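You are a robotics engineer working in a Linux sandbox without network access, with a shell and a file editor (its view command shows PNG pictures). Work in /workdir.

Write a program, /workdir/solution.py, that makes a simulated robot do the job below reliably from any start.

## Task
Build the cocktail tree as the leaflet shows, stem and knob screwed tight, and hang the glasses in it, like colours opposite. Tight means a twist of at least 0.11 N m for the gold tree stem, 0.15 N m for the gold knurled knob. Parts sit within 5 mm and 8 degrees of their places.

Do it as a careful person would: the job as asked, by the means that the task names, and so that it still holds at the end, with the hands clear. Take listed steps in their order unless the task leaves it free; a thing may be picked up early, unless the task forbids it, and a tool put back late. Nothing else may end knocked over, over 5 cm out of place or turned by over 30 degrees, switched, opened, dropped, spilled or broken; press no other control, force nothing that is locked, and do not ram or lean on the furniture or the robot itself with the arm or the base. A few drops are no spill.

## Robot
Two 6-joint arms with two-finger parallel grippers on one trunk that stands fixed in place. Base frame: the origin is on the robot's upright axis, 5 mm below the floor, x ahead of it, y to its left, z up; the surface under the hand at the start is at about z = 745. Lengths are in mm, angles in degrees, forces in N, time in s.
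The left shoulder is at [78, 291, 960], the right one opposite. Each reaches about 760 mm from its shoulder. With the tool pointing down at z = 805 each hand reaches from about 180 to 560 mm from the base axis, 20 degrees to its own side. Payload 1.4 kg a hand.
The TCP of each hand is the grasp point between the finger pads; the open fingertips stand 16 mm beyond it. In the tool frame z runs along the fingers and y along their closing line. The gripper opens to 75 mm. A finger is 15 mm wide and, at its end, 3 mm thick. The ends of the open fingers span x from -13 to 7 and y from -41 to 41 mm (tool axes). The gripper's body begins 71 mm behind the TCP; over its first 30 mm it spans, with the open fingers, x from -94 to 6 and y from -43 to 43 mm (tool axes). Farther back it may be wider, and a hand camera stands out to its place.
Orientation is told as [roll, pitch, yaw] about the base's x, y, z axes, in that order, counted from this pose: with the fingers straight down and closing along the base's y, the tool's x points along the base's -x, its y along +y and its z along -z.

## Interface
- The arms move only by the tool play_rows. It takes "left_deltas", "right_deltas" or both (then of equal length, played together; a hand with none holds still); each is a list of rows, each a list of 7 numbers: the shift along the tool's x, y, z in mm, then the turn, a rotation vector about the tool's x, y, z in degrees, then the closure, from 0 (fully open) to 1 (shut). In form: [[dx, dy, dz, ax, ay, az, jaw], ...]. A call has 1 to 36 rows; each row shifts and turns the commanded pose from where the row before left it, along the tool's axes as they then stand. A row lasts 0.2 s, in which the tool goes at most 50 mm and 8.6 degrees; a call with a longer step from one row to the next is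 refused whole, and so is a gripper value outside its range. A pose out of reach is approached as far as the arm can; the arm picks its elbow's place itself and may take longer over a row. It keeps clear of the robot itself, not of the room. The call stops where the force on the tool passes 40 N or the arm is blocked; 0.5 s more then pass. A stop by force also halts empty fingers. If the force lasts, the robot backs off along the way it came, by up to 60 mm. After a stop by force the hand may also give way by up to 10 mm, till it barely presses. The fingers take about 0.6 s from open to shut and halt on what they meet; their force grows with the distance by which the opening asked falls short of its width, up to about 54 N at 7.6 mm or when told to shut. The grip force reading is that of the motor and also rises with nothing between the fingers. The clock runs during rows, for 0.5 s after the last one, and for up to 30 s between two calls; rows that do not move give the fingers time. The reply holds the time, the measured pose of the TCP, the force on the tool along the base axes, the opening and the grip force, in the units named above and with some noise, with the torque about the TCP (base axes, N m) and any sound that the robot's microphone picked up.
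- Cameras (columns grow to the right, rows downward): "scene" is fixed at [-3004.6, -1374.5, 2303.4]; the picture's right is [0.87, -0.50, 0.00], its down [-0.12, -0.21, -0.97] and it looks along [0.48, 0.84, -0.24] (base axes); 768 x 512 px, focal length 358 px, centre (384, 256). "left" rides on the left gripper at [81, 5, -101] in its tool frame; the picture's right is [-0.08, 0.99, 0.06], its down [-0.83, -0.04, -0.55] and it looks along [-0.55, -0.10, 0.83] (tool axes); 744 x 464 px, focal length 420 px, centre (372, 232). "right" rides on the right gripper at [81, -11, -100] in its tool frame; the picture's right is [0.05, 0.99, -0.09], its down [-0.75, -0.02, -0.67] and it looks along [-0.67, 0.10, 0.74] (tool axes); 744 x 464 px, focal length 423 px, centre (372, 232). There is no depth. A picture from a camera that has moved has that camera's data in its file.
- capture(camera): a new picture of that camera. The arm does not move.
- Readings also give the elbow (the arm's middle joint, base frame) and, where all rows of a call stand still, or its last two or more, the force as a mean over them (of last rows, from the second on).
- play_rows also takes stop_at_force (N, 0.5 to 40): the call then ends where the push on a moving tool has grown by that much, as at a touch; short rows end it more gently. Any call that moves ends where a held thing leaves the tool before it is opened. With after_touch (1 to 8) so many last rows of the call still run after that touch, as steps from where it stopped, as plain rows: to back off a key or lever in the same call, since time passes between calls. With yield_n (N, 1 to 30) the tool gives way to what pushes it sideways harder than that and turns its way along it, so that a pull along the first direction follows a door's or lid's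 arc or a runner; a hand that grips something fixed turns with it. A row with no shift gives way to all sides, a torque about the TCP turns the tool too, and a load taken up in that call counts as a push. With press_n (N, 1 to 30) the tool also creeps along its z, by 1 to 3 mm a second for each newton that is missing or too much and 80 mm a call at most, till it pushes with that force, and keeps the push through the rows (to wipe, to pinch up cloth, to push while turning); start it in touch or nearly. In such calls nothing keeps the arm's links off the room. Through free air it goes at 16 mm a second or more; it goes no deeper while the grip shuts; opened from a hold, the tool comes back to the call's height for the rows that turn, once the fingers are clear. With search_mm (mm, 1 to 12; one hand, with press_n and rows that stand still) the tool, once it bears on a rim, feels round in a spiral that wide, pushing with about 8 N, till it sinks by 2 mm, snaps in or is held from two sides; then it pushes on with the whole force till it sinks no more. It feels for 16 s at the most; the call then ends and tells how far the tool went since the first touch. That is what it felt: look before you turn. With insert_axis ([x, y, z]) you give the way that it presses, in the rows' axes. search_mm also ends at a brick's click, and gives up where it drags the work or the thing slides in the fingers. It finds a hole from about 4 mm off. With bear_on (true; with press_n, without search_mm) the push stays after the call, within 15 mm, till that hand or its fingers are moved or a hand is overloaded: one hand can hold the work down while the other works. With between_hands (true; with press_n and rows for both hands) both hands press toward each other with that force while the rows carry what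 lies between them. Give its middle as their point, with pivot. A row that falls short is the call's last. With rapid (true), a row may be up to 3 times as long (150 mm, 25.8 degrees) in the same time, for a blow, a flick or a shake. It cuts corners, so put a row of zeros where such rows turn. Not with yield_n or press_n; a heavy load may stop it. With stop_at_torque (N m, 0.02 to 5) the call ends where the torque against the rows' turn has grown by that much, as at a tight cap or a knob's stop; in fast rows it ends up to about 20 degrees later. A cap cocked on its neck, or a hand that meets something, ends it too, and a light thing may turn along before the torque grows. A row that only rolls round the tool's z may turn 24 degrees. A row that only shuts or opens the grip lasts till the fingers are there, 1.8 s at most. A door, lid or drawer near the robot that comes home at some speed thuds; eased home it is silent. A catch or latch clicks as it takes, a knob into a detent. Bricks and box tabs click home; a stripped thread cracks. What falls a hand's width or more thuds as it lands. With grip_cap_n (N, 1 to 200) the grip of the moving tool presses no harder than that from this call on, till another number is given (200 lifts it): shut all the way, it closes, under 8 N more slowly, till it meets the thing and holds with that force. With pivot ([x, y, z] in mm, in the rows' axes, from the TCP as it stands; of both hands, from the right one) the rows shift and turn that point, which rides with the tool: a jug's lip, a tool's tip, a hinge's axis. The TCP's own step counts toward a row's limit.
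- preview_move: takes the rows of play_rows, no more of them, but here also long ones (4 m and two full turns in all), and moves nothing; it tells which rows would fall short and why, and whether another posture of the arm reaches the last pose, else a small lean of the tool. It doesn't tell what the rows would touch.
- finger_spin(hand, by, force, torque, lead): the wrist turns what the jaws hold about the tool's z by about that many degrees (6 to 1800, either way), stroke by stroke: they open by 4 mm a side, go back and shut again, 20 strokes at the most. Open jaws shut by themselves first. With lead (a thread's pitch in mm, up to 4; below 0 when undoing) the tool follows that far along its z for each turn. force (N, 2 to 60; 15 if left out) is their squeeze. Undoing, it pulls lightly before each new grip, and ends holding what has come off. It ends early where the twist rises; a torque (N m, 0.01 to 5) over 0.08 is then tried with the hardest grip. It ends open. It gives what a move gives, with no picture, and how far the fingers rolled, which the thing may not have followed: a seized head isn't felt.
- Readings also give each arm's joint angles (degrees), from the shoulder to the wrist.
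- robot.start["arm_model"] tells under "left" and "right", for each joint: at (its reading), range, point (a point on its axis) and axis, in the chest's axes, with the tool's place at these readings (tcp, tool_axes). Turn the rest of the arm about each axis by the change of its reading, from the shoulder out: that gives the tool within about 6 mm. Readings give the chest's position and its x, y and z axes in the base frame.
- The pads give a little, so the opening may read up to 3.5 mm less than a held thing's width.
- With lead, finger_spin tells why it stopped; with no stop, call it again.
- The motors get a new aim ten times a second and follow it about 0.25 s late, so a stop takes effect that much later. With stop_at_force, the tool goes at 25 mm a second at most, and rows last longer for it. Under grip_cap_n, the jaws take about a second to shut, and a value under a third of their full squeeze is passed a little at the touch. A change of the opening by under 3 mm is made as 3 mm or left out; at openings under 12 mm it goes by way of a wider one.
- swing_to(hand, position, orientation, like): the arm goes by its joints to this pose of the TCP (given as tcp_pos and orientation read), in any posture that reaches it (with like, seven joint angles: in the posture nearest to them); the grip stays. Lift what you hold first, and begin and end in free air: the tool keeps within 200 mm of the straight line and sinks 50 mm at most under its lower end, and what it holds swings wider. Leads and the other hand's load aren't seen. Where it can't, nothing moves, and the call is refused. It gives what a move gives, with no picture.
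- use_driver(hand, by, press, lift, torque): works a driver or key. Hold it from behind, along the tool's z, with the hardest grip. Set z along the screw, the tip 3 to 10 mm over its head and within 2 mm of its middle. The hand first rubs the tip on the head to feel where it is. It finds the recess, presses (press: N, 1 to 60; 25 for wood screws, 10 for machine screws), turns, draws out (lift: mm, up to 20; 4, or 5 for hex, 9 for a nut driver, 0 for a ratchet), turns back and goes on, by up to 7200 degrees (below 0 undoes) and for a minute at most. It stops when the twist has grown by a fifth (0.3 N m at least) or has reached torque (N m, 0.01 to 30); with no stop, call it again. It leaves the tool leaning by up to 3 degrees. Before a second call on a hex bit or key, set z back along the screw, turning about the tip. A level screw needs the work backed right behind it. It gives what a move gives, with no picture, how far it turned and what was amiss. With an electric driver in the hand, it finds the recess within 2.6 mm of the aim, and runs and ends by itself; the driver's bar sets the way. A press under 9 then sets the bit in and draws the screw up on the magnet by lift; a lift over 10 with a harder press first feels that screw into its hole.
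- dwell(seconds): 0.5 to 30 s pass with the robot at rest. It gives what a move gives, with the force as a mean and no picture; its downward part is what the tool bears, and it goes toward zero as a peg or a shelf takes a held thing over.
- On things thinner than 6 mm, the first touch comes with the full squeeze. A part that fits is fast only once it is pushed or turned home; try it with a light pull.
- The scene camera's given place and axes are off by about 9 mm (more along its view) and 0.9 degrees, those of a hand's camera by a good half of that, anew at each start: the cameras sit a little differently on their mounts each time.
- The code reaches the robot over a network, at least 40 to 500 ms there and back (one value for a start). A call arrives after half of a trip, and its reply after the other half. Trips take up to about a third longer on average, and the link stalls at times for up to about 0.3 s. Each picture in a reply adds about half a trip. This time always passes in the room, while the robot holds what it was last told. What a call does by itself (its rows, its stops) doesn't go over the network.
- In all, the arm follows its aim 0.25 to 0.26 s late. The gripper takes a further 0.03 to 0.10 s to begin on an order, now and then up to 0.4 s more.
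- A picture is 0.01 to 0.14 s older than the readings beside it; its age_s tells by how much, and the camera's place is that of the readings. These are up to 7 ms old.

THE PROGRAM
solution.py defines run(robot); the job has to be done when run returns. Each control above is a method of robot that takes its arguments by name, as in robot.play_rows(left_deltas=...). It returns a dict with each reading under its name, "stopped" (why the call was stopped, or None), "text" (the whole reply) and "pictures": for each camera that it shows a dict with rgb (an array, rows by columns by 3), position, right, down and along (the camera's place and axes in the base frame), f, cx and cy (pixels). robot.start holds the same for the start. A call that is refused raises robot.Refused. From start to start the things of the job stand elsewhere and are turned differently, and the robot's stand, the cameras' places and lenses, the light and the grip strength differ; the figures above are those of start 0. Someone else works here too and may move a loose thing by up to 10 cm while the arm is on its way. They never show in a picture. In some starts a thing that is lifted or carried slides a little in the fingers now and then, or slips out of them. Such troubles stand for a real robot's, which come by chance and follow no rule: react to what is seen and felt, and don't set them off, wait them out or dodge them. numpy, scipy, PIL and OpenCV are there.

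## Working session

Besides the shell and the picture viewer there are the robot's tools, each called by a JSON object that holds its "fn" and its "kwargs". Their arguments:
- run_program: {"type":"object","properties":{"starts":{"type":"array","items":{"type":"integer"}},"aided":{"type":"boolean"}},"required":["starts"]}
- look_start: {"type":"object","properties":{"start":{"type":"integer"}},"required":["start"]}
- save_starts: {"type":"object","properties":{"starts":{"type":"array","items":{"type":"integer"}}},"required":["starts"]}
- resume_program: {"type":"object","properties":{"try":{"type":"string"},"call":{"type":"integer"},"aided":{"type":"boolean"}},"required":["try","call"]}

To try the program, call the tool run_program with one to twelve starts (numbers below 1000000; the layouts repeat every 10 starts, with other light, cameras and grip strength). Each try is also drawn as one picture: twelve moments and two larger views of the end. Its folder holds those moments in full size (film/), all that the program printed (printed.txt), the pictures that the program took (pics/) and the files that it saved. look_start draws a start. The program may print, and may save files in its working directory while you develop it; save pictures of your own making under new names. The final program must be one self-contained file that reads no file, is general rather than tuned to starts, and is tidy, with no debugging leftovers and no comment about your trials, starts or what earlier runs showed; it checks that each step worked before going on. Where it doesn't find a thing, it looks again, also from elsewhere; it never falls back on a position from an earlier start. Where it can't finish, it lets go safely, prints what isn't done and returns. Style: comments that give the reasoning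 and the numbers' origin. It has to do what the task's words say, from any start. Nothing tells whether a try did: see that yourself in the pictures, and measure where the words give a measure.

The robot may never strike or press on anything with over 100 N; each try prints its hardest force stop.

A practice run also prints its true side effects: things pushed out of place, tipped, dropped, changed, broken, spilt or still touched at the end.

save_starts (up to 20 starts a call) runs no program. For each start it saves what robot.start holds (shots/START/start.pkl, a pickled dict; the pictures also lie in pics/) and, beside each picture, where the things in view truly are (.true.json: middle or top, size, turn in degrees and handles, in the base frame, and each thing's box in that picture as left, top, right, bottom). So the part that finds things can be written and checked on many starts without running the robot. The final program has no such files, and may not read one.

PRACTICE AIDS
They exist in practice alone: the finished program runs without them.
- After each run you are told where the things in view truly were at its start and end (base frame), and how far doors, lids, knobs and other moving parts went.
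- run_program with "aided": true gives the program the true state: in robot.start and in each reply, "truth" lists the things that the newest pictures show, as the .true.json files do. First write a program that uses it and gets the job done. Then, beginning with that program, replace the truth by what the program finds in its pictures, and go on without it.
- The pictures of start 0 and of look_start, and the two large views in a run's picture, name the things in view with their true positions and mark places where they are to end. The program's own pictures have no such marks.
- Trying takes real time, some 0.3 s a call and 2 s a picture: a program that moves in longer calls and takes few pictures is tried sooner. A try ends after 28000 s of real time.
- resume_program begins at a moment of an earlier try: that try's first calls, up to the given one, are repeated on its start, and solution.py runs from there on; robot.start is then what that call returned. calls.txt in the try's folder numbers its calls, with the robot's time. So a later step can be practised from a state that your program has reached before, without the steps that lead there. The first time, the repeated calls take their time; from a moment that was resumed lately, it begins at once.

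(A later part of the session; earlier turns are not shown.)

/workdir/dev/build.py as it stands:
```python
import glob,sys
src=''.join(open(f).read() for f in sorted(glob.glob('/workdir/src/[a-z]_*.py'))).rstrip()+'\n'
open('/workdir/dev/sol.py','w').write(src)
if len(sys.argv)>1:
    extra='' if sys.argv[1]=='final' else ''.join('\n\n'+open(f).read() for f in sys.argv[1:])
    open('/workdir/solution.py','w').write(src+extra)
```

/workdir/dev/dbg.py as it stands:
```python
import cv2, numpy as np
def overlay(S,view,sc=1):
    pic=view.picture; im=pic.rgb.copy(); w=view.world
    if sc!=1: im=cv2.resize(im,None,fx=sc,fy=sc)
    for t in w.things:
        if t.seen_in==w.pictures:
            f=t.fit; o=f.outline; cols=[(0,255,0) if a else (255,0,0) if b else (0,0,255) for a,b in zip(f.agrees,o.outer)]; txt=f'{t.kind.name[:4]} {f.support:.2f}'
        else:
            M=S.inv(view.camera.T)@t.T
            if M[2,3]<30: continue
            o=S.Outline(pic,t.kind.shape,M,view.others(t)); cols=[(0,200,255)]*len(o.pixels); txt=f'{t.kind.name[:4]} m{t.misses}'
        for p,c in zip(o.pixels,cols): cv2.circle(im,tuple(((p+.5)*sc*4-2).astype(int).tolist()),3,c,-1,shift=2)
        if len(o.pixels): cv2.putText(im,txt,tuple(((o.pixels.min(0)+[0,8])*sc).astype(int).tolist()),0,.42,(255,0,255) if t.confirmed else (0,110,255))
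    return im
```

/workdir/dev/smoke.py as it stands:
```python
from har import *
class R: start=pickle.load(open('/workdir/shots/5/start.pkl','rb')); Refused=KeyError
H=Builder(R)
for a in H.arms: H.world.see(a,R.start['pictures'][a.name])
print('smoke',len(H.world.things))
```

```bash
cd /workdir/dev; python3 build.py; python3 smoke.py; cat har.py; cat pu.py
```

```text
smoke 3
"""dev harness"""
import sys,os,pickle,time,traceback,functools,io
os.environ['OPENBLAS_NUM_THREADS']='1'
import sol as S
from sol import *
from dbg import overlay
cv2.setNumThreads(1)
np.set_printoptions(precision=1,suppress=True,linewidth=200)
LOG=None; N=[0]; CLK=[0]; TRUTH=[None]
def log(*a):
    global LOG
    if LOG is None: LOG=open('dev.txt','w')
    print(f'[{N[0]} {CLK[0]:.0f}]',*a,file=LOG,flush=True)
def say(*a): print(f'[{N[0]}]',*a); log('##',*a)
class P(pickle.Pickler):
    def persistent_id(s,o):
        if isinstance(o,S.Kind): return S.KINDS.index(o)
        if isinstance(o,Wrap): return 'robot'
        if isinstance(o,S.Fit): return 'none'
class U(pickle.Unpickler):
    robot=None
    def persistent_load(s,i): return s.robot if i=='robot' else None if i=='none' else S.KINDS[i]
def dump(o,p):
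    with open(p,'wb') as f: P(f).dump(o)
def load(p,robot=None):
    u=U(open(p,'rb')); u.robot=robot; return u.load()
def checkpoint(rig,tag=''):
    os.makedirs('ck',exist_ok=True); dump(rig,f'ck/{N[0]}.pkl'); log('CHECKPOINT',tag)
class Wrap:
    def __init__(s,robot): s._r=robot; s.start=robot.start; s.Refused=robot.Refused
    def __getattr__(s,name):
        def f(**k):
            r=getattr(s._r,name)(**k); N[0]+=1; CLK[0]=r.get('clock',CLK[0]); s.last=r
            if r.get('truth'): TRUTH[0]=r['truth']
            if name!='capture':
                h=k.get('hand') or ('left' if 'left_deltas' in k else 'right'); rows=k.get(h+'_deltas')
                log(h[0],*([len(rows),np.sum(rows,0)[:6],round(rows[-1][6],2)] if rows else []),{a:b for a,b in k.items() if 'deltas' not in a and a!='hand'} or '','->',np.array(r[h+'_tcp_pos']),np.array(r[h+'_orientation']),'F',np.array(r[h+'_contact_force']),'t',r[h+'_ft_torque'][2],'w',r[h+'_width'],r[h+'_gripper_force'],'STOP '+r['stopped'] if r['stopped'] else '',*[l for l in r['text'].split('\n') if not l.startswith(('left','right','chest','head','clock','truth'))])
            return r
        return f
_see=S.World.see
def see(s,arm,data):
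    os.makedirs('ov',exist_ok=True); n=s.pictures+1
    w,nw=s.white,s.not_white; s.white,s.not_white=w.astype(np.uint8),nw.astype(np.uint8)
    dump((s,arm,{**data,'rgb':cv2.imencode('.png',data['rgb'],[cv2.IMWRITE_PNG_COMPRESSION,1])[1]}),f'ov/{n}.pkl'); s.white,s.not_white=w,nw
    before={t:t.local.copy() for t in s.things}; t0=time.process_time()
    v=_see(s,arm,data)
    cv2.imwrite(f'ov/{n}.jpg',overlay(S,v)[...,::-1],[cv2.IMWRITE_JPEG_QUALITY,92])
    o=[]
    for t in s.things:
        nm=t.kind.name.replace('branch rest','rest')[:4]
        if t not in before: o.append(f'NEW {nm}{t.middle}')
        elif t is arm.held or norm(step_between(before[t],t.local))>4: o.append(f'{"HELD " if t is arm.held else ""}{nm}{step_between(before[t],t.local)}'+(f' s{t.fit.support:.2f}/{t.fit.share:.2f}' if t.seen_in==n else ' unseen'))
        elif t.misses: o.append(f'{nm} m{t.misses}')
    o+=[f'GONE {t.kind.name}' for t in before if t not in s.things]
    log(f'PIC {n} {arm.name[0]} {time.process_time()-t0:.1f}s',sum(t.seen_in==n for t in s.things),'; '.join(o))
    return v
def hook(): S.World.see=see
def trace(cls,*names):
    for n in names:
        def mk(f,n):
            def g(s,*a,**k):
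                log('>>',n,*[x.name if isinstance(x,(Arm,Kind)) else f'{x.kind.name}{x.middle}' if isinstance(x,Thing) else f'stop{x.rest[:3,3]}{x.release[:3,2]}' if isinstance(x,Stop) else x if isinstance(x,np.ndarray) and x.size<4 else '' for x in a]); return f(s,*a,**k)
            return g
        setattr(cls,n,mk(getattr(cls,n),n))
def resume(robot,run,call):
    N[0]=call; return load(f'/workdir/runs/{run}/ck/{call}.pkl',Wrap(robot))
def tr(name): return [(*[int(x) for x in t['centre']],int(t['yaw']),t['tilt']) for t in TRUTH[0] if name in t['name']]
def extra(r): return [l for l in r['text'].split('\n') if not l.startswith(('left','right','chest','head','clock','truth'))]
def alltrace():
    hook(); trace(Handler,'pick','put_down','look_anew','fetch'); trace(Builder,'draw_foot','set_aside','push','rake_in','ease_over','make_way','lay_down','verify')
    f=Builder.press_home
    def ph(s,arm,slot,*a):
        rel=lambda:np.r_[(inv(s.place_of(slot))@arm.held.T)[:3,3],(inv(s.place_of(slot))@arm.held.T)[:2,2]/DEG]
        b=rel(); r=f(s,arm,slot,*a); log('## press',slot,b,'->',rel(),r); return r
    Builder.press_home=ph
def drive(robot,H=None,most=4):
    tr_=[]
    ns=Builder.next_step
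    def step(s,*a): checkpoint(s); return ns(s,*a)
    Builder.next_step=step
    sb=Builder.setback
    def setback(s,t): log('## TROUBLE',t,[f'{f.name}:{f.lineno}' for f in traceback.extract_tb(t.__traceback__) if 'sol' in f.filename][2:]); print(N[0],end=' '); sb(s,t); tr_.append(len(s.tree)); assert tr_.count(len(s.tree))<most,'enough'
    Builder.setback=setback
    H=H or Builder(Wrap(robot))
    try: H.build(); H.finish()
    except AssertionError: pass
    except Exception: say(traceback.format_exc()[-300:])
    say('END',len(H.tree),'pics',H.world.pictures,'cpu',round(time.process_time()))
def startno(): return int(os.getcwd().split('start')[-1])
def until_stem():
    def f(*a): raise AssertionError
    Builder.insert=f
def tumble(robot,kinds):
    """lets parts go in odd poses just above the table, then has them set right again"""
    rng=np.random.default_rng(startno()); todo=list(kinds); state=[0]
    def step(s,free):
        w=s.world; held=next((a.held for a in s.arms if a.held),None)
        assert todo
        kind=todo[0]; s.find([kind],held)
        if s.site is None: s.choose_site(); w.reserved=[]
        if state[0]==0:
            t=held or min(w.loose(kind),key=w.remoteness)
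            def stops():
                o=[]
                for st in table_stops(w,t)[::3]:
                    R=rot(rng.uniform(0,360)*Z)@(rot(104*Y) if kind is BRANCH else rot(rng.uniform(50,70)*Y))
                    o.append(Stop(pose(R,[*st.rest[:2,3],w.height-(kind.shape.points@R[2]).min()])))
                return [x for x in o if w.table_margin(x.rest[None,:3,3])[0]>130]
            arm,st,tool=s.fetch(t,stops,s.arms,''); lk=Rig.look; Rig.look=lambda r,a:lk(r,a) if a.held else None
            try: s.put_down(arm,st,tool)
            finally: Rig.look=lk
            s.lost_at=t.middle; w.forget(t); s.move(arm,s.hover(arm,arm.T,up=60),10); state[0]=1; s.old=list(w.things); say('tumbled',kind.name)
        else:
            t=held or min([t for t in w.loose(kind)],key=lambda t:t.T[2,2]+2*(t in s.old)); say('found',kind.name,t.T[2,:3].round(2))
            if state[0]<5 and t.T[2,2]<.9:
                state[0]+=1
                s.put_down(*s.fetch(t,lambda:[x for x in table_stops(w,t) if x.release[2,2]>.9],s.arms,'seat'))
            say('set right',t.T[2,:3].round(2),t.misses); todo.pop(0); state[0]=0
    Builder.next_step=step; S.PATIENCE=60; drive(robot,most=8)
"""pu.py RUN : each push: where the tip went relative to the thing"""
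from har import *
import re
r=sys.argv[1].replace('.','_start'); L=open(f'/workdir/runs/{r}/dev.txt').read().split('\n'); cnt=0
for i,l in enumerate(L):
    m=re.match(r'\[(\d+) \d+\] ([lr]) 20 \[',l)
    if not m or not any('>> push' in x for x in L[i-16:i]) or not re.search(r' -?0\. +-?0\. +-?0\. *\]',l): continue
    kind=[x for x in L[:i] if '>> push' in x][-1]; mid=np.array(re.search(r'\[([^\]]*)\] *$',kind).group(1).split(),float)
    pic=next(int(x.split('PIC ')[1].split()[0]) for x in L[i::-1] if 'PIC' in x); nxt=next(x for x in L[i:] if 'PIC' in x)
    w,arm,data=load(f'/workdir/runs/{r}/ov/{pic}.pkl'); data['rgb']=cv2.imdecode(data['rgb'],1); w.white=w.white*1.; w.not_white=w.not_white*1.; w.see(arm,data)
    t=min(w.loose(),key=lambda t:norm(t.middle-mid)); tip=apply(arm.held.local,RING_MIDDLE-4*Z) if arm.held else 16*Z
    G=pose(frame(Z,t.middle-arm.base),[*t.middle[:2],w.height])
    def at(x):
        p,o=[np.array(y.split(),float) for y in re.search(r'-> \[([^\]]*)\] \[([^\]]*)\]',x).groups()]
        return inv(G)@arm.true_pose(pose(Rotation.from_euler('xyz',o,degrees=True).as_matrix()@DOWN,p))
    w2=load(f'/workdir/runs/{r}/ov/{pic+2}.pkl')[0]; t2=min(w2.loose(t.kind),key=lambda u:norm(u.middle-mid),default=t)
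    a=at(L[i-1]); pts=apply(arm.held.local,BRANCH.bulk) if arm.held else SHUT_FINGERS
    print(m.group(1),'pic',pic,m.group(2),t.kind.name[:4],round(norm((t.middle-arm.base)[:2])),'ax',(inv(G)@t.T)[:3,2],'tip',apply(a,tip).round(),'->',apply(at(l),tip).round(),'x',a[:3,0],'gap',round(t.kind.shape.distance(apply(inv(t.T)@G@a,pts)).min(),1),'moved',apply(inv(G),t2.middle)[:2].round())
    cnt+=1
    if cnt>=int(sys.argv[2]): break
```

```bash
cd /workdir; cat src/h_plan.py
```

```text
# ======================================================================================================
# Grasps
# ======================================================================================================

BACK_OFF, LIFT = 38.0, 30.0  # far enough for the fingertips to clear a part, and for a peg to clear its hole
SPIN_PINCH = np.array([-1, 0, 5.0])  # the point between the pads, in the tool frame, that holds a screw's head
FINGER_ROOM = 7.0  # each finger passes the part at this distance


class Grasps:
    """The ways to hold a kind of part: tool poses in its frame, for each way and each of its symmetries."""

    def __init__(self, kind, symmetries, force):
        self.kind, self.symmetries, self.force, self.ways = kind, np.array(symmetries), force, []

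    def add(self, point, closing, width, pitches, depths, cost, role="", start=-Z):
        """Pinches `point` along `closing`, `depths` beyond the TCP, with the tool pitched from `start`."""
        for pitch, depth in itertools.product(pitches, depths):
            approach = rot(pitch * closing) @ unit(start - closing * (closing @ start))
            R = np.c_[np.cross(closing, approach), closing, approach]
            tool = pose(R, point - R @ [-1, 0, depth])
            # The blades widen behind the pads and must not meet a thicker piece of the part first.
            points = apply(inv(tool), np.vstack([self.kind.shape.points, self.kind.skin]))
            if hand_shape(width + 1).distance((points[:, None] + box((-3, 3), [0], [-3])).reshape(-1, 3)).min() > 0:
                self.ways.append((tool, width, cost + 0.01 * max(depth, 0) ** 2, role))  # the tips hold less surely
        return self.gather()

    def gather(self):
        tools, self.width, self.cost, self.role = map(np.array, zip(*self.ways))
        self.tools = self.symmetries @ tools[:, None]
        return self

    def askew(self):
        """The same ways with the hand turned by up to 28 degrees; the closing fingers turn the part square."""
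        grasps, turns = copy.copy(self), np.vstack([circle(8) * 14, circle(12) * 28])[:8 if self.kind is HUB else None]
        skews = np.array([pose(p=8 * Z) @ pose(rot([a, 0, b])) @ pose(p=-8 * Z) for a, b, _ in turns])
        tools = self.tools[:, ::12] if self.kind.shape.is_round else self.tools  # those that close level
        grasps.tools, grasps.width = (tools[:, :, None] @ skews).reshape(len(tools), -1, 4, 4), self.width + 10
        return grasps

    def with_actual(self, thing, others=True):
        """These ways and, last, the one in which the thing is seen to sit in the hand."""
        grasps = Grasps(self.kind, self.symmetries, self.force)
        _, width, _, role = self.ways[thing.way]
        if role == "spin" and thing.local[2, 2] > -np.cos(12 * DEG):
            role = ""
        grasps.ways = self.ways * others + [(inv(thing.local), width, 0, role)]
        return grasps.gather()


def opening_for(width):
    return min(75, round(width + 2 * FINGER_ROOM))


def make_grasps():
    """Roles: "seat" may put the part in its place, "spin" holds it along its axis, "rake" lengthens the hand."""
    turns = [pose(rot(a * Z)) for a in range(0, 360, 15)]
    all_round, slanted = range(0, 360, 15), [s * a for s in (-1, 1) for a in (30, 36, 42, 46, 50, 55, 60, 65)]
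    across = [s * a for s in (-1, 1) for a in (70, 80, 90, 100, 110, 120, 128, 135, 139)]
    glass = Grasps(PINK_GLASS, turns, 12).add(Z * 55, Y, 56, range(-70, 71, 10), [0], 0, "seat")
    glass.add(Z * 65, Y, 56, (-71, -67, -63), [8], 1, "seat")  # these reach farthest
    glass.add(Z * 50, Y, 56, [s * a for s in (-1, 1) for a in (85, 100, 115, 130)], [0], 0.5)
    hub = Grasps(HUB, turns[::6] + [turn @ pose(rot(180 * X), Z * HUB_HEIGHT) for turn in turns[::6]], 25)
    hub.add(Z * HUB_HEIGHT / 2, Y, 56, range(-90, 90, 9), [3, 6, 9], 0, "seat")
    for side in (-1, 1):
        hub.add(Z * HUB_HEIGHT / 2 + [16 * side, 0, 5], -side * Y, 56, (-52, -47, -40), [9], 1, "seat")
    stem = Grasps(STEM, turns, 200).add(Z * 58, Y, 22.2, slanted + across, [0, 4, 8], 0)  # at its centre of mass
    knob = Grasps(KNOB, turns, 30).add(Z * 29, Y, 22.2, slanted + across, [4, 7.5, 10], 0)
    for side in (-1, 1):
        knob.add(Z * 22.5, side * Z, 45, [0], [7, 10], 1.5, start=X)  # end to end
    for pitch in (-6, -3, 0, 3, 6):
        stem.add(Z * 119, Y, 36, [pitch], [5], abs(pitch) / 3, "spin")
        knob.add(Z * 28, Y, 22.2, [pitch], [5], abs(pitch) / 3, "spin")
    branch = Grasps(BRANCH, [np.eye(4)], 200)
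    for side in (-1, 1):
        for x, cost in ((1, 1.5), (14, 0.4), (26, 0), (40, 0.5)):
            branch.add(np.array([x, 0, 7]), side * Y, 11, all_round, [2, 6, 10.5], cost, "seat")
            branch.add(np.array([x, 0, 8]), side * Y, 11, [-side * 14 - a for a in (50, 53, 56)], [10.5], cost, "seat")
        branch.add(np.array([14, 0, 3.5]), side * Y, 11, (0, 20, 35, 43, -20, -35, -43), [11], 1, start=Z)  # on its back
        for x in (25, 42):
            branch.add(np.array([x, 0, 7]), side * Z, 14, all_round, [6, 10], 0.5, start=Y)
        for a in (35, 50, 70, 90, 110, 130, 145):  # across the ring, closing level as the branch lies on the table
            closing = side * unit(np.cross(rot(a * Z) @ Y, BRANCH.rests[0][0][2]))
            branch.add(RING_MIDDLE - 4 * Z, closing, 53.2, range(0, 360, 10), [9], 1.2)
        for out in circle(8)[[0, 1, 2, 6, 7]]:  # by the ring's wall; a flat finger in its curve needs 10 mm
            branch.add(RING_MIDDLE - 4 * Z + 22 * out, side * out, 10, all_round, [11], 2.5)
    branch.add(np.array([1, 0, 8]), Y, 11, (-64, -67, -70), [9], 2, "rake")
    foot = Grasps(FOOT, turns, 200).add(Z * 36, Y, 8, [-60, -57, -54, *range(-50, 51, 10)], [10, 12], 0)
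    return {PINK_GLASS: glass, PURPLE_GLASS: glass, HUB: hub, STEM: stem, KNOB: knob, BRANCH: branch, FOOT: foot}


GRASPS = make_grasps()


def squared_up(kind, T):
    """A round part's pose with its y axis level, so that one of its grasps closes level too."""
    if kind.shape.is_round and abs(T[2, 2]) < 0.9:
        return pose(frame(T[:3, 2], Z), T[:3, 3])
    return T


def backed_off(tools, by=BACK_OFF):
    return tools @ pose(p=-by * Z)


def awkwardness(tools, joints):
    """Prefers joints away from their ends, fingers that close level and a tool that points down."""
    return 3 * reach_cost(joints) + 2 * tools[..., 2, 1] ** 2 + 0.6 * (1 + tools[..., 2, 2])


def grasp_costs(obstacles, grasps, T, allowed=True):
    """Cost of each (way, symmetry) of taking a part at T, or of leaving it there; inf where that cannot be done."""
    arm, tools = obstacles.arm, T @ grasps.tools
    cost = np.full(tools.shape[:2], np.inf)
    index = np.nonzero(np.reshape(allowed, (-1, 1)) & above_table(tools, grasps, obstacles.height))
    tools, way = tools[index], index[0]
    joints = arm.joints_for(np.stack([tools, backed_off(tools, 0.6 * BACK_OFF), pose(p=0.6 * LIFT * Z) @ tools]))
    found = awkwardness(tools, joints).mean(0) + obstacles.stigma(tools)
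    for width in set(grasps.width[way]):
        some = np.isfinite(found) & (grasps.width[way] == width)
        if some.any():
            wide, narrow = hand_spheres(opening_for(width)), hand_spheres(round(width))
            gap = np.min([obstacles.of_hand(tools[some], np.vstack([wide, narrow[:24], wide[::3] - [0, 0, 25, 0]])),
                          obstacles.of_hand(pose(p=LIFT * Z) @ tools[some], wide[-39:]),
                          *(obstacles.of_links(Posture(arm, q[some])) for q in joints)], axis=0)
            found[some] += np.where(gap < 1, np.inf, 2 / np.maximum(gap, 1))
    cost[index] = found
    return cost


def taking(obstacles, kind, T, allowed=True):
    """The grasps by which a part at T is taken, and their costs: square ones if any will do."""
    grasps = GRASPS[kind]
    costs = grasp_costs(obstacles, grasps, T, allowed)
    stands = kind.shape.is_round and T[2, 2] > 0.9
    if costs.min() > 6 and not stands:
        askew = grasp_costs(obstacles, grasps.askew, T, allowed) + 4
        if askew.min() < costs.min():
            return grasps.askew, askew
    return grasps, costs


def above_table(tools, grasps, height):
    """A quick first test of grasps: the hand's outermost corners keep off the table."""
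    corners = np.array([[6, 0, 16], [-6, 0, 16], [-20, 0, 0], [-100, 25, -55], [104, 0, -96]])
    lowest = tools[..., 2, 3] + (tools[..., 2, :3:2] @ corners[:, ::2].T - abs(tools[..., 2, 1:2]) * (
        corners[:, 1] + np.minimum(grasps.width / 2 + FINGER_ROOM, 37.5)[:, None, None])).min(-1)
    return (lowest > height) & (tools[..., 2, 2] < -0.1)


# ======================================================================================================
# Getting a part into the right hand the right way round, if need be by way of the table
# ======================================================================================================

MOVE_COST = 6.0  # each further pick and put is worth this much awkwardness


class Stop:
    """A pose in which a part is let go, and the one in which it then comes to rest."""

    def __init__(self, release, rest=None):
        self.release, self.rest = release, release if rest is None else rest
        self.cost, self.suits = 0.0, lambda rest: True


def room_around(world, points, leave_out=()):
    """Distance on the table from each point to the nearest thing, reserved place or table edge."""
    room = np.minimum(world.table_margin(points) - 15, points[:, 0] - 180)
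    for thing in world.things:
        if thing not in leave_out:
            room = np.minimum(room, cKDTree(apply(thing.T, thing.kind.bulk[::3])[:, :2]).query(points[:, :2])[0])
    for centre, radius in world.reserved:
        room = np.minimum(room, norm(points[:, :2] - centre[:2], axis=1) - radius)
    return room


def table_stops(world, thing):
    """Free places within easy reach, with the poses in which the part may be left there."""
    kind, grid = thing.kind, box(range(220, 700, 20), range(-760, 761, 20), [world.height])
    room = room_around(world, grid, [thing])
    for other in world.loose(*PARTS):  # a hand that reaches far lies low, and needs the table free before the part
        base = world.nearest_arm(other.middle).base
        if other is not thing and norm((other.middle - base)[:2]) > 620:
            room = np.minimum(room, norm((grid - other.middle - 120 * unit(base - other.middle))[:, :2], axis=1) - 30)
    far = np.min([norm((grid - arm.base)[:, :2], axis=1) for arm in world.arms], axis=0)
    merit, spots = np.where((room > 40) & (far < 640), np.minimum(room, 100) - abs(far - 380) / 5, -np.inf), []
    while len(spots) < 16 and np.isfinite(merit.max()):
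        spots.append(grid[merit.argmax()])
        merit[norm(grid - spots[-1], axis=1) < 110] = -np.inf
    R, height = kind.rests[0]
    manners = [(R, R, height)]
    if kind in (STEM, KNOB):
        manners.append((kind.rests[1][0], *kind.rests[1]))
    if kind is BRANCH:  # let go when rolled by 35 degrees it sinks onto peg and ring; it would balance at 60
        manners += [(rot(9 * Y) @ rot(roll * X), R, height) for roll in (-35, 35) if thing.T[2, 2] < 0.9]
        if thing.T[2, 2] < -0.3:  # from its back it goes end over end onto its ring, and tips onto its peg
            manners += [(rot(66 * Y), R, height)]
    R = squared_up(kind, thing.T)[:3, :3]
    if thing.parent is world.table and all(angle_between(R[2], resting[2]) > 20 for _, resting, _ in manners):
        manners.append((R, R, -(kind.shape.points @ R[2]).min()))  # just as it lies now
    stops = []
    for spot, (released, resting, height) in itertools.product(spots, manners):
        period = 1 if kind.shape.is_round and resting[2, 2] > 0.99 else kind.period
        lowest = kind.shape.points[(kind.shape.points @ released[2]).argmin()]  # it tips over this point
        release = pose(released, resting @ lowest * [1, 1, 0] - released @ lowest)
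        for yaw in range(0, period, 15 if kind is HUB else 30):
            turn = pose(rot(yaw * Z), spot) @ pose(p=-(resting @ kind.shape.middle) * [1, 1, 0])
            stops.append(Stop(turn @ release, turn @ pose(resting, Z * height)))
    skins = carried(np.array([stop.rest for stop in stops]), kind.skin)
    room = room_around(world, skins.reshape(-1, 3), [thing]).reshape(len(stops), -1).min(1)
    return [stop for stop, free in zip(stops, room) if free > 18]


class Leg:
    """One pick and put: by which arm, where to, and what each way of holding costs from then on."""

    def __init__(self, arm, stop, onward):
        self.arm, self.stop, self.onward = arm, stop, onward


def plan_leg(world, thing, goals, arms, role):
    """The first leg of the cheapest chain of picks and puts that ends with one of the arms at one of the goals."""
    obstacles = [Obstacles(world, arm, [thing], other_arm=False) for arm in world.arms]
    grasps, holder = GRASPS[thing.kind], thing.parent if thing.parent in world.arms else None
    if holder:
        grasps = grasps.with_actual(thing)
    finishing = [(arm in arms) & ((grasps.role == role) | (not role)) for arm in world.arms]
    stops, exact = [Stop(squared_up(thing.kind, thing.T))] + goals, set()
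    costs = np.full((2, 2, len(stops), len(grasps.cost)), np.inf)  # by taking or putting, arm, stop and way

    def work_out(putting, a, j):
        allowed = finishing[a] if 0 < j <= len(goals) else True
        if j == 0:
            costs[0, a, 0] = taking(obstacles[a], thing.kind, stops[0].rest)[1].min(1)
        else:
            T = stops[j].release if putting else stops[j].rest
            allowed = allowed & stops[j].suits(stops[j].rest)
            costs[putting, a, j] = grasp_costs(obstacles[a], grasps, T, allowed).min(1) + stops[j].cost
        exact.add((putting, a, j))

    def guess(T, allowed=(True, True)):
        tools = T @ grasps.tools
        cost, index = np.full((2, *tools.shape[:2]), np.inf), above_table(tools, grasps, world.height + 1)
        for a, arm in enumerate(world.arms):
            if norm((T[:3, 3] - arm.base)[:2]) < 780:
                cost[a][index] = 1.5 + awkwardness(tools[index], arm.joints(tools[index]))
        return [np.where(may, c.min(1), np.inf) for may, c in zip(allowed, cost)]

    def search():
        """Value iteration on guessed costs, which are worked out properly along the best chain only."""
        for _ in range(150):
            left = np.where([0 < j <= len(goals) for j in range(len(stops))], 0, np.inf)
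            for _ in range(4):
                onward = (costs[1] + left[:, None]).min(1) + grasps.cost + MOVE_COST
                left = np.minimum(left, (costs[0] + onward[:, None]).min((0, 2)))
            if np.isinf(left[0]):
                break
            chain, j = [], 0
            while left[j] > 0:
                a, way = np.unravel_index((costs[0, :, j] + onward).argmin(), onward.shape)
                chain.append((0, a, j))
                j = int((costs[1, a, :, way] + left).argmin())
                chain.append((1, a, j))
            if exact.issuperset(chain):
                _, a, j = chain[1]
                return left[0], Leg(world.arms[a], stops[j], (costs[1, a, j] + grasps.cost)[:, None])
            for link in set(chain) - exact:
                work_out(*link)
        return np.inf, None

    for a, arm in enumerate(world.arms):
        if holder:
            costs[0, a, 0, -1] = 0 if arm is holder else np.inf
            exact.add((0, a, 0))
        else:
            work_out(0, a, 0)
    if np.isinf(costs[0, :, 0]).all() or not goals:
        return None
    costs[1, :, 1:] = np.stack([np.add(guess(goal.release, finishing), goal.cost) for goal in goals], axis=1)
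    total, leg = search()
    if total > 2 * MOVE_COST + 3:
        between = table_stops(world, thing)
        stops += between
        for stop in between:
            take = guess(stop.rest)
            both = [take, take if abs(stop.release - stop.rest)[:3, :3].max() < 0.01 else guess(stop.release)]
            costs = np.concatenate([costs, np.array(both)[:, :, None]], axis=2)
        total, leg = search()
    return leg


# ======================================================================================================
# Pushing a part that lies too far away for a grasp
# ======================================================================================================

Push = collections.namedtuple("Push", "cost arm tool way")
PUSH_LENGTHS = np.arange(0, 81, 10)
RAKE = inv(GRASPS[BRANCH].tools[GRASPS[BRANCH].role == "rake"][-2, 0])  # a branch held by its peg end
SHUT_FINGERS = np.array([(x, side * (1 + thick), z) for a, b in zip(FINGER, FINGER[1:]) for side in (-1, 1)
                         for z, back, thick in np.linspace(a, b, 7) for x in np.arange(FINGER_FRONT, back, -4)])


def plan_push(world, arm, thing, rake=None, leave_out=()):
    """The best way to set the shut fingertips, or a rake's ring, behind some bump of a thing and to push it through
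    its middle, toward this arm or sideways toward the other. None if there is none."""
    points, tip, spheres = SHUT_FINGERS, 16 * Z, hand_spheres(2)
    if rake is not None:
        points, tip = apply(rake, BRANCH.bulk[::3]), apply(rake, RING_MIDDLE + [16, 0, -4])
        spheres = np.vstack([hand_spheres(11), np.pad(apply(rake, BRANCH.skin), ((0, 0), (0, 1)))])
    obstacles, body = Obstacles(world, arm, [thing, *leave_out], other_arm=False), apply(thing.T, thing.kind.bulk)
    middle = np.array([*body[:, :2].mean(0), world.height])
    top = np.full((200, 200), 3.0)  # heights, in cells of 2 mm round the thing's middle

    def cells(offsets):
        return tuple(np.moveaxis(np.clip(offsets[..., :2] / 2 + 100.5, 0, 199).astype(int), -1, 0))

    np.maximum.at(top, cells(body - middle), body[:, 2] - world.height + 1)
    top = ndimage.grey_closing(top, 3)
    ways = circle(36)
    shifts = ways[:, None] * PUSH_LENGTHS[:, None]
    gains = np.min([norm(middle + shifts - a.base, axis=-1) for a in world.arms], axis=0)
    gains = gains[:, :1] - gains
    ways, shifts, gains = (array[gains[:, -1] > 8] for array in (ways, shifts, gains))
    skins = apply(thing.T, thing.kind.skin) + 4 * Z + shifts.reshape(-1, 1, 3)
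    free = (obstacles.of_spheres(skins, 0) > 2).reshape(gains.shape) | (PUSH_LENGTHS == 0)
    # Either side of each line runs another one, since the hold has to bear an aim that is a little off.
    lines = (frame(Z, ways) @ box(range(-110, 60, 2), (0, -4, 4), [0]).T).transpose(0, 2, 1)
    lines = lines.reshape(len(ways), -1, 3, 3)
    best, inward = None, frame(Z, arm.base - middle)
    # Rolled by a quarter turn the camera is beside the hand, so that it can lie flat and reach far.
    for lean, roll in itertools.product((30, 40, 48, *range(54, 79, 3)), (-90, 0, 90)):
        R = inward @ rot(lean * Y) @ DOWN @ rot(roll * Z) @ swing(tip + [TOOL_ASIDE, 0, TOOL_LENGTH], Z)
        offsets = (points - tip) @ R.T
        rests = (top[cells(lines[..., None, :] + offsets)] - offsets[:, 2]).max(-1)
        climbs = (ndimage.maximum_filter1d(rests, 9, axis=1, mode="nearest", origin=-4) - rests).min(-1)
        holds = np.minimum(ndimage.minimum_filter1d(climbs, 3, axis=1), 8)
        if rake is None:  # on a flat top the fingertips hold by friction
            holds[(rests.min(-1) > 12) & (ndimage.morphological_gradient(rests, (1, 9, 5))[..., 0] < 1.5)] = 2.6
        if thing.kind in GLASSES:  # pushed higher up, it would tip over
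            holds[rests[..., 0] > rests.min() + 3] = 0
        j, i = np.nonzero(holds > 2.5)
        tools = poses(R, middle + lines[j, i, 0] + rests[j, i, :1] * Z - R @ tip)
        course = poses(np.eye(3), shifts[j]) @ tools[:, None]
        joints = arm.joints_for(course)
        fine = np.cumprod(np.isfinite(reach_cost(joints)) & free[j], axis=1) > 0
        if fine[:, 3].any():
            fine[fine] = np.minimum(obstacles.of_hand(course[fine], spheres),
                                    obstacles.of_links(Posture(arm, joints[fine]))) > 1
            end = np.cumprod(fine, axis=1).sum(1) - 1
            costs = reach_cost(joints[:, 0]) + obstacles.stigma(tools) + norm(lines[j, i, 0], axis=-1) / 30
            costs -= holds[j, i] / 3 + gains[j, end] / 8
            costs[(end < 3) | (gains[j, end] < 8)] = np.inf
            k = costs.argmin()
            if costs[k] < (best.cost if best else np.inf):
                best = Push(costs[k], arm, tools[k], shifts[j[k], end[k]])
    return best
```

```bash
cd /workdir; cat src/i_handling.py
```

```text
# ======================================================================================================
# Looking, picking and putting down
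# ======================================================================================================

PARKED = np.array([-15, -25, 100, 65, 90, 0.0])  # the hand high over its own side


class Handler(Rig):
    def __init__(self, robot):
        super().__init__(robot)
        self.attempted, self.lost_at = None, None

    def park(self, arm):
        if not norm(arm.joints(arm.read) - PARKED) < 8:
            self.travel(arm, PARKED)

    def go(self, arm, T):
        """Travels to the true pose T, with the other arm out of the way."""
        self.park(self.other(arm))
        self.travel(arm, arm.joints_for(T))

    def viewpoint(self, arm, marks, distances, elevations, subjects, shunned):
        """The best (cost, joints) from which the arm's camera sees the marks, away from the shunned eye points."""
        # The clear part of the picture lies between its top edge, 29 degrees from its middle, and the fingertips.
        slant = (angle_between(arm.camera.local[:3, 2], Z) - 29 + 36) / 2
        sight, tools, costs = rot(-slant * Y) @ Z, [], []
        for azimuth, (i, distance), (k, elevation) in itertools.product(
                range(-170, 180, 10), enumerate(distances), enumerate(elevations)):
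            R = rot(azimuth * Z) @ rot((elevation + slant - 90) * Y) @ DOWN
            tools.append(pose(R, marks.mean(0) - R @ (distance * sight + arm.camera.local[:3, 3])))
            costs.append(0.7 * (i + k))
        joints, eyes = arm.joints_for(np.array(tools)), carried(np.array(tools), arm.camera.local[None, :3, 3])[:, 0]
        costs += 2 * reach_cost(joints) + np.nan_to_num(norm((joints - arm.joints(arm.read)) * LEVER, axis=1)) / 900
        for eye in shunned:
            costs += 4 * np.clip(1 - norm(eyes - eye, axis=1) / 150, 0, 1)
        obstacles, best = Obstacles(self.world, arm, other_arm=self.other(arm).held is not None), (np.inf, None)
        screens = [(shape, inv(T)) for shape, T, _ in obstacles.bodies if all(norm(T - t.T) > 0 for t in subjects)]
        order = np.argsort(costs)[:np.isfinite(costs).sum()]
        for batch in np.array_split(order, len(order) // 30 + 1):
            batch = batch[costs[batch] < best[0]]
            for index in batch[obstacles.of_postures(joints[batch], 75) > TRAVEL_MARGIN + 2] if len(batch) else ():
                hidden = np.any([shape.entry(apply(T, eyes[index]), apply(T, marks)) < 1 for shape, T in screens], axis=0)
                best = min(best, (costs[index] + 8 * hidden.mean(), joints[index]), key=lambda entry: entry[0])
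        return best

    def inspect(self, marks, distances=(260, 330, 420), elevations=(62, 50, 74, 38, 28), subjects=(), shunned=()):
        """Takes a picture of some points with the empty hand that is best placed for it; returns that arm."""
        choices = [(*self.viewpoint(arm, np.atleast_2d(marks), distances, elevations, subjects, shunned), arm)
                   for arm in self.arms if not arm.held]
        cost, joints, arm = min(choices, key=lambda entry: entry[0])
        if np.isinf(cost):
            return None
        if not self.other(arm).held:
            self.park(self.other(arm))
        arm.jaw = 0.0  # what matters then shows between the fingers
        self.travel(arm, joints)
        self.look(arm)
        return arm

    def look_anew(self, thing, **view):
        self.inspect(apply(thing.T, thing.kind.skin), subjects=[thing], shunned=thing.tried_from[-4:], **view)

    def survey(self, kinds, near):
        """Looks over the table, from ever new places, until all things of the kinds are found."""
        world = self.world
        places = [(x, side * y) for x, y in ((360, 260), (330, 40), (380, 520), (560, 330), (560, 80), (220, 130),
                                             (560, 600), (720, 180), (720, 450), (230, 420), (330, 720))
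                  for side in (1, -1)]
        if near is not None:
            places = [near[:2], near[:2] - [70, 0]] + sorted(places, key=lambda place: norm(place - near[:2]))
        checked = []
        for place in places:
            for _ in range(4):
                unsure = [t for t in world.things if t.kind in world.lacking() and t.parent is world.table
                          and (not t.confirmed or t.misses) and checked.count(t) < 3]
                if unsure and world.pictures > 5:
                    checked.append(min(unsure, key=lambda t: norm(t.middle[:2])))
                    self.look_anew(checked[-1])
            if not set(kinds) & set(world.lacking()) and world.pictures > 5:
                break
            self.inspect(np.array([*place, world.height]), distances=(360, 300, 440))

    def hover(self, arm, T, up=0.0, back=0.0):
        """T raised or backed off as asked. Where the arm has no room for that, it leans outward or goes less far."""
        outward = np.cross(unit((T[:3, 3] - arm.base) * [1, 1, 0]), Z)
        options = np.array([nudged(backed_off(T, share * back), np.r_[share * up * Z, lean * outward])
                            for share, lean in itertools.product((1, 0.8, 0.6, 0.4), (0, 3, 6, 10))])
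        joints = arm.joints_for(options)
        fine = np.isfinite(reach_cost(joints))
        if not fine.any():
            raise Trouble(f"the {arm.name} arm has no room to approach")
        gaps = Obstacles(self.world, arm, other_arm=False).of_postures(joints[fine])
        return options[fine][np.argmax(gaps > min(0, gaps.max() - 3))]

    def approach(self, arm, thing, onward):
        """Sets the open fingers round a thing in the best of the ways with a finite onward cost; returns that way."""
        for _ in range(3):
            thing.local = squared_up(thing.kind, thing.local)
            obstacles = Obstacles(self.world, arm, [thing], other_arm=False)
            grasps, costs = taking(obstacles, thing.kind, thing.T, np.isfinite(onward).any(1))
            costs = costs + onward
            way, symmetry = np.unravel_index(costs.argmin(), costs.shape)
            if np.isinf(costs[way, symmetry]):
                raise Trouble(f"the {thing.kind.name} cannot be taken as planned")
            planned = self.attempted = thing.T @ grasps.tools[way, symmetry]
            arm.jaw = 1 - max(opening_for(grasps.width[way]), 45) / 75
            self.go(arm, self.hover(arm, planned, back=BACK_OFF + 12))
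            self.look(arm)  # someone may have moved it meanwhile
            if thing.seen_in != self.world.pictures:
                self.freely(arm, self.line(arm, self.hover(arm, arm.T, up=25, back=40), 25))
                self.look(arm)
            if thing.seen_in != self.world.pictures:
                thing.misses, self.lost_at = max(1, thing.misses), thing.middle
                raise Trouble(f"the {thing.kind.name} is not where it was")
            tool = thing.T @ grasps.tools[way, symmetry]
            if norm(step_between(planned, tool)) < 9:
                arm.jaw = 1 - opening_for(grasps.width[way]) / 75
                self.move(arm, self.hover(arm, tool, back=22), within=2.5)
                self.move(arm, tool, 8, within=1.3)
                return way
        raise Trouble(f"the {thing.kind.name} does not stay put")

    def pick(self, arm, thing, onward):
        grasps = GRASPS[thing.kind]
        thing.way = self.approach(arm, thing, onward)
        width, local = grasps.width[thing.way], inv(arm.T) @ thing.T
        self.shut(arm, grasps.force)
        if not width - 5 < arm.opening < width + 5:  # the pads give by up to 3.5 mm
            self.withdraw(arm, width)
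            raise Trouble(f"the fingers did not close properly on the {thing.kind.name}")
        # The closing fingers centre the thing and turn it square to them; the rest of its pose stays as it was.
        meant = min((inv(tool) for tool in grasps.tools[thing.way]), key=lambda T: norm(step_between(T, local)))
        off = local @ inv(meant)
        local = pose(rot(rotvec(off) * Y), off[:3, 3] * [1, 0, 1]) @ meant
        arm.held = thing
        self.world.attach(thing, arm, local, about_pads(local, (1.5, 0.6, 1.5), (1.5, 4, 1.5)))
        self.move(arm, self.hover(arm, arm.T, up=LIFT), 8)
        self.check_hold(arm)

    def lost_load(self, arm):
        """Whether the fingers have shut on nothing where a thing was; it then has to be found again."""
        thing = arm.held
        if thing is None or arm.opening > GRASPS[thing.kind].width[thing.way] / 2 - 2:
            return False
        arm.held, self.lost_at = None, arm.T[:3, 3]
        self.world.forget(thing)
        return True

    def check_hold(self, arm, watcher=None):
        """Makes sure that the hand still has its load, and sees how it sits."""
        thing = arm.held
        if self.lost_load(arm):
            raise Trouble(f"the {thing.kind.name} slipped out of the fingers")
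        self.world.loosen(thing, about_pads(thing.local, (0.5, 0.15, 0.5), (0.3, 1.2, 0.3)))
        self.look(arm)
        if watcher:
            self.look(watcher)

    def tool_for(self, arm, T):
        """The best tool pose that has the load at T, or None."""
        grasps = GRASPS[arm.held.kind].with_actual(arm.held, others=False)
        costs = grasp_costs(Obstacles(self.world, arm, other_arm=False, slack=2), grasps, T)[0]
        return T @ grasps.tools[0, costs.argmin()] if np.isfinite(costs.min()) else None

    @staticmethod
    def aligned(arm, tool, T):
        """The tool pose near the given one that has the load, as it now sits in the hand, at T."""
        load = tool @ arm.held.local
        if arm.held.kind.shape.is_round:
            T = pose(swing(load[:3, 2], T[:3, 2]) @ load[:3, :3], T[:3, 3])
        else:
            T = min(T @ GRASPS[arm.held.kind].symmetries, key=lambda option: norm(step_between(option, load)[3:]))
        return T @ inv(arm.held.local)

    def withdraw(self, arm, width):
        self.open(arm, opening_for(max(width, arm.opening)))
        self.move(arm, self.hover(arm, arm.T, back=BACK_OFF), 12)

    def put_down(self, arm, stop, tool):
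        world, thing = self.world, arm.held
        release, rest = (inv(world.table.T) @ T for T in (stop.release, stop.rest))
        self.go(arm, self.hover(arm, tool, up=LIFT))
        self.check_hold(arm)
        if room_around(world, apply(stop.rest, thing.kind.skin), [thing]).min() < 6:
            raise Trouble(f"the place for the {thing.kind.name} is no longer free")
        tool = self.aligned(arm, tool, world.table.T @ release)
        self.move(arm, shifted(tool, 6 * Z), 10, within=2)
        self.move(arm, shifted(tool, -4 * Z), 3)  # the soft joints take up what is too much
        if norm(step_between(release, rest)[3:]) > 45:
            self.ease_over(arm, step_between(release, rest)[3:])
        arm.held = None
        world.attach(thing, world.table, rest, spread((6, 6, 1), (2, 2, 8)))
        self.withdraw(arm, arm.opening)
        self.look(arm)

    def ease_over(self, arm, turn):
        """Follows a load that stands on end as it tips by `turn`. Held lightly, it swivels between the pads."""
        points = apply(arm.held.T, arm.held.kind.shape.points)
        edge, pads = points[points[:, 2].argmin()], arm.T @ pose(p=11 * Z)
        upright = rotvec(swing(pads[:3, 2], -Z))  # the hand rises as its fingertips sink
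        self.shut(arm, 8)
        for share in np.linspace(0, 1, 6)[1:]:
            at = edge + rot(share * turn) @ (pads[:3, 3] - edge) - 3 * Z
            self.move(arm, pose(rot(0.7 * share * upright) @ pads[:3, :3], at) @ pose(p=-11 * Z), 6)

    def fetch(self, thing, goals, arms, role):
        """Gets a thing into a hand that can bring it to one of the goals. Returns the arm, the goal and the tool pose."""
        for _ in range(6):
            stops = goals()
            leg = plan_leg(self.world, thing, stops, arms, role)
            if leg is None:
                raise NoWay(thing)
            if not leg.arm.held:
                self.pick(leg.arm, thing, leg.onward)
            tool = self.attempted = self.tool_for(leg.arm, leg.stop.release)
            if tool is not None:
                if leg.stop in stops:
                    return leg.arm, leg.stop, tool
                self.put_down(leg.arm, leg.stop, tool)
        raise Trouble(f"the {thing.kind.name} would not come right in the hand")

    def lay_down(self, arm):
        """Puts the load on a free place within easy reach as it hangs in the fingers, and lets it settle as it will."""
        world, thing = self.world, arm.held
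        grid = box(range(220, 640, 30), range(-720, 721, 30), [world.height])
        room = np.minimum(room_around(world, grid, [thing]), thing.kind.shape.radius + 30)
        cost = norm(grid - thing.middle, axis=1) + 2 * abs(norm((grid - arm.base)[:, :2], axis=1) - 420) - 10 * room
        for spot, yaw in itertools.product(grid[np.argsort(cost)[:80]], (0, 45, -45, 90, -90)):
            R = rot(yaw * Z) @ thing.T[:3, :3]
            stop = Stop(pose(R, spot - [*(R @ thing.kind.shape.middle)[:2], (thing.kind.shape.points @ R[2]).min()]))
            tool = self.attempted = self.tool_for(arm, stop.release)
            if tool is not None:
                return self.put_down(arm, stop, tool)
        raise Trouble(f"there is no place to put the {thing.kind.name} down")

    def push(self, arm, thing):
        """Pushes a thing nearer with the fingertips or the branch that they hold. Tells whether that could be tried."""
        for above in (45, 22):
            if arm.held:
                self.check_hold(arm)
            elif above < 45:
                self.look(arm)
            push = plan_push(self.world, arm, thing, arm.held.local if arm.held else None)
            if thing.misses or not push:
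                return False
            arm.jaw, self.attempted = 1.0 if arm.held else 0.98 if above < 45 else 0.4, push.tool
            self.go(arm, self.hover(arm, push.tool, up=above))
        self.move(arm, shifted(push.tool, 14 * Z), 8, within=2)
        self.move(arm, push.tool, 4, within=3)
        self.freely(arm, [shifted(arm.aim, push.way * k / 19 - 2 * Z) for k in range(20)])  # bearing on with 1 or 2 N
        self.relax(arm)
        before = self.world.remoteness(thing)
        self.world.shove(thing, (arm.T[:3, 3] - push.tool[:3, 3]) * [0.8, 0.8, 0], 15)
        self.move(arm, shifted(arm.T, 3 * Z - 14 * unit(push.way)), 5)  # out from under a glass's bowl
        self.move(arm, self.hover(arm, arm.T, up=70), 10)
        self.look(arm)
        if thing.misses:
            self.look_anew(thing)
        if self.world.remoteness(thing) > before - 4:
            self.world.unlucky.append(push.tool)
        return True

    def rake_in(self, arm, thing):
        """Takes a branch by its peg end, and pushes with its ring until the fingertips would do for the thing."""
        rake = min((t for t in self.world.loose(BRANCH) if t is not thing), key=self.world.remoteness)
        ahead = pose(BRANCH.rests[0][0], arm.base + [480, 0, -50])
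        self.fetch(rake, lambda: [Stop(ahead)], [arm], "rake")
        for _ in range(5):
            if not self.push(arm, thing) or self.world.remoteness(thing) < 740:
                break
```

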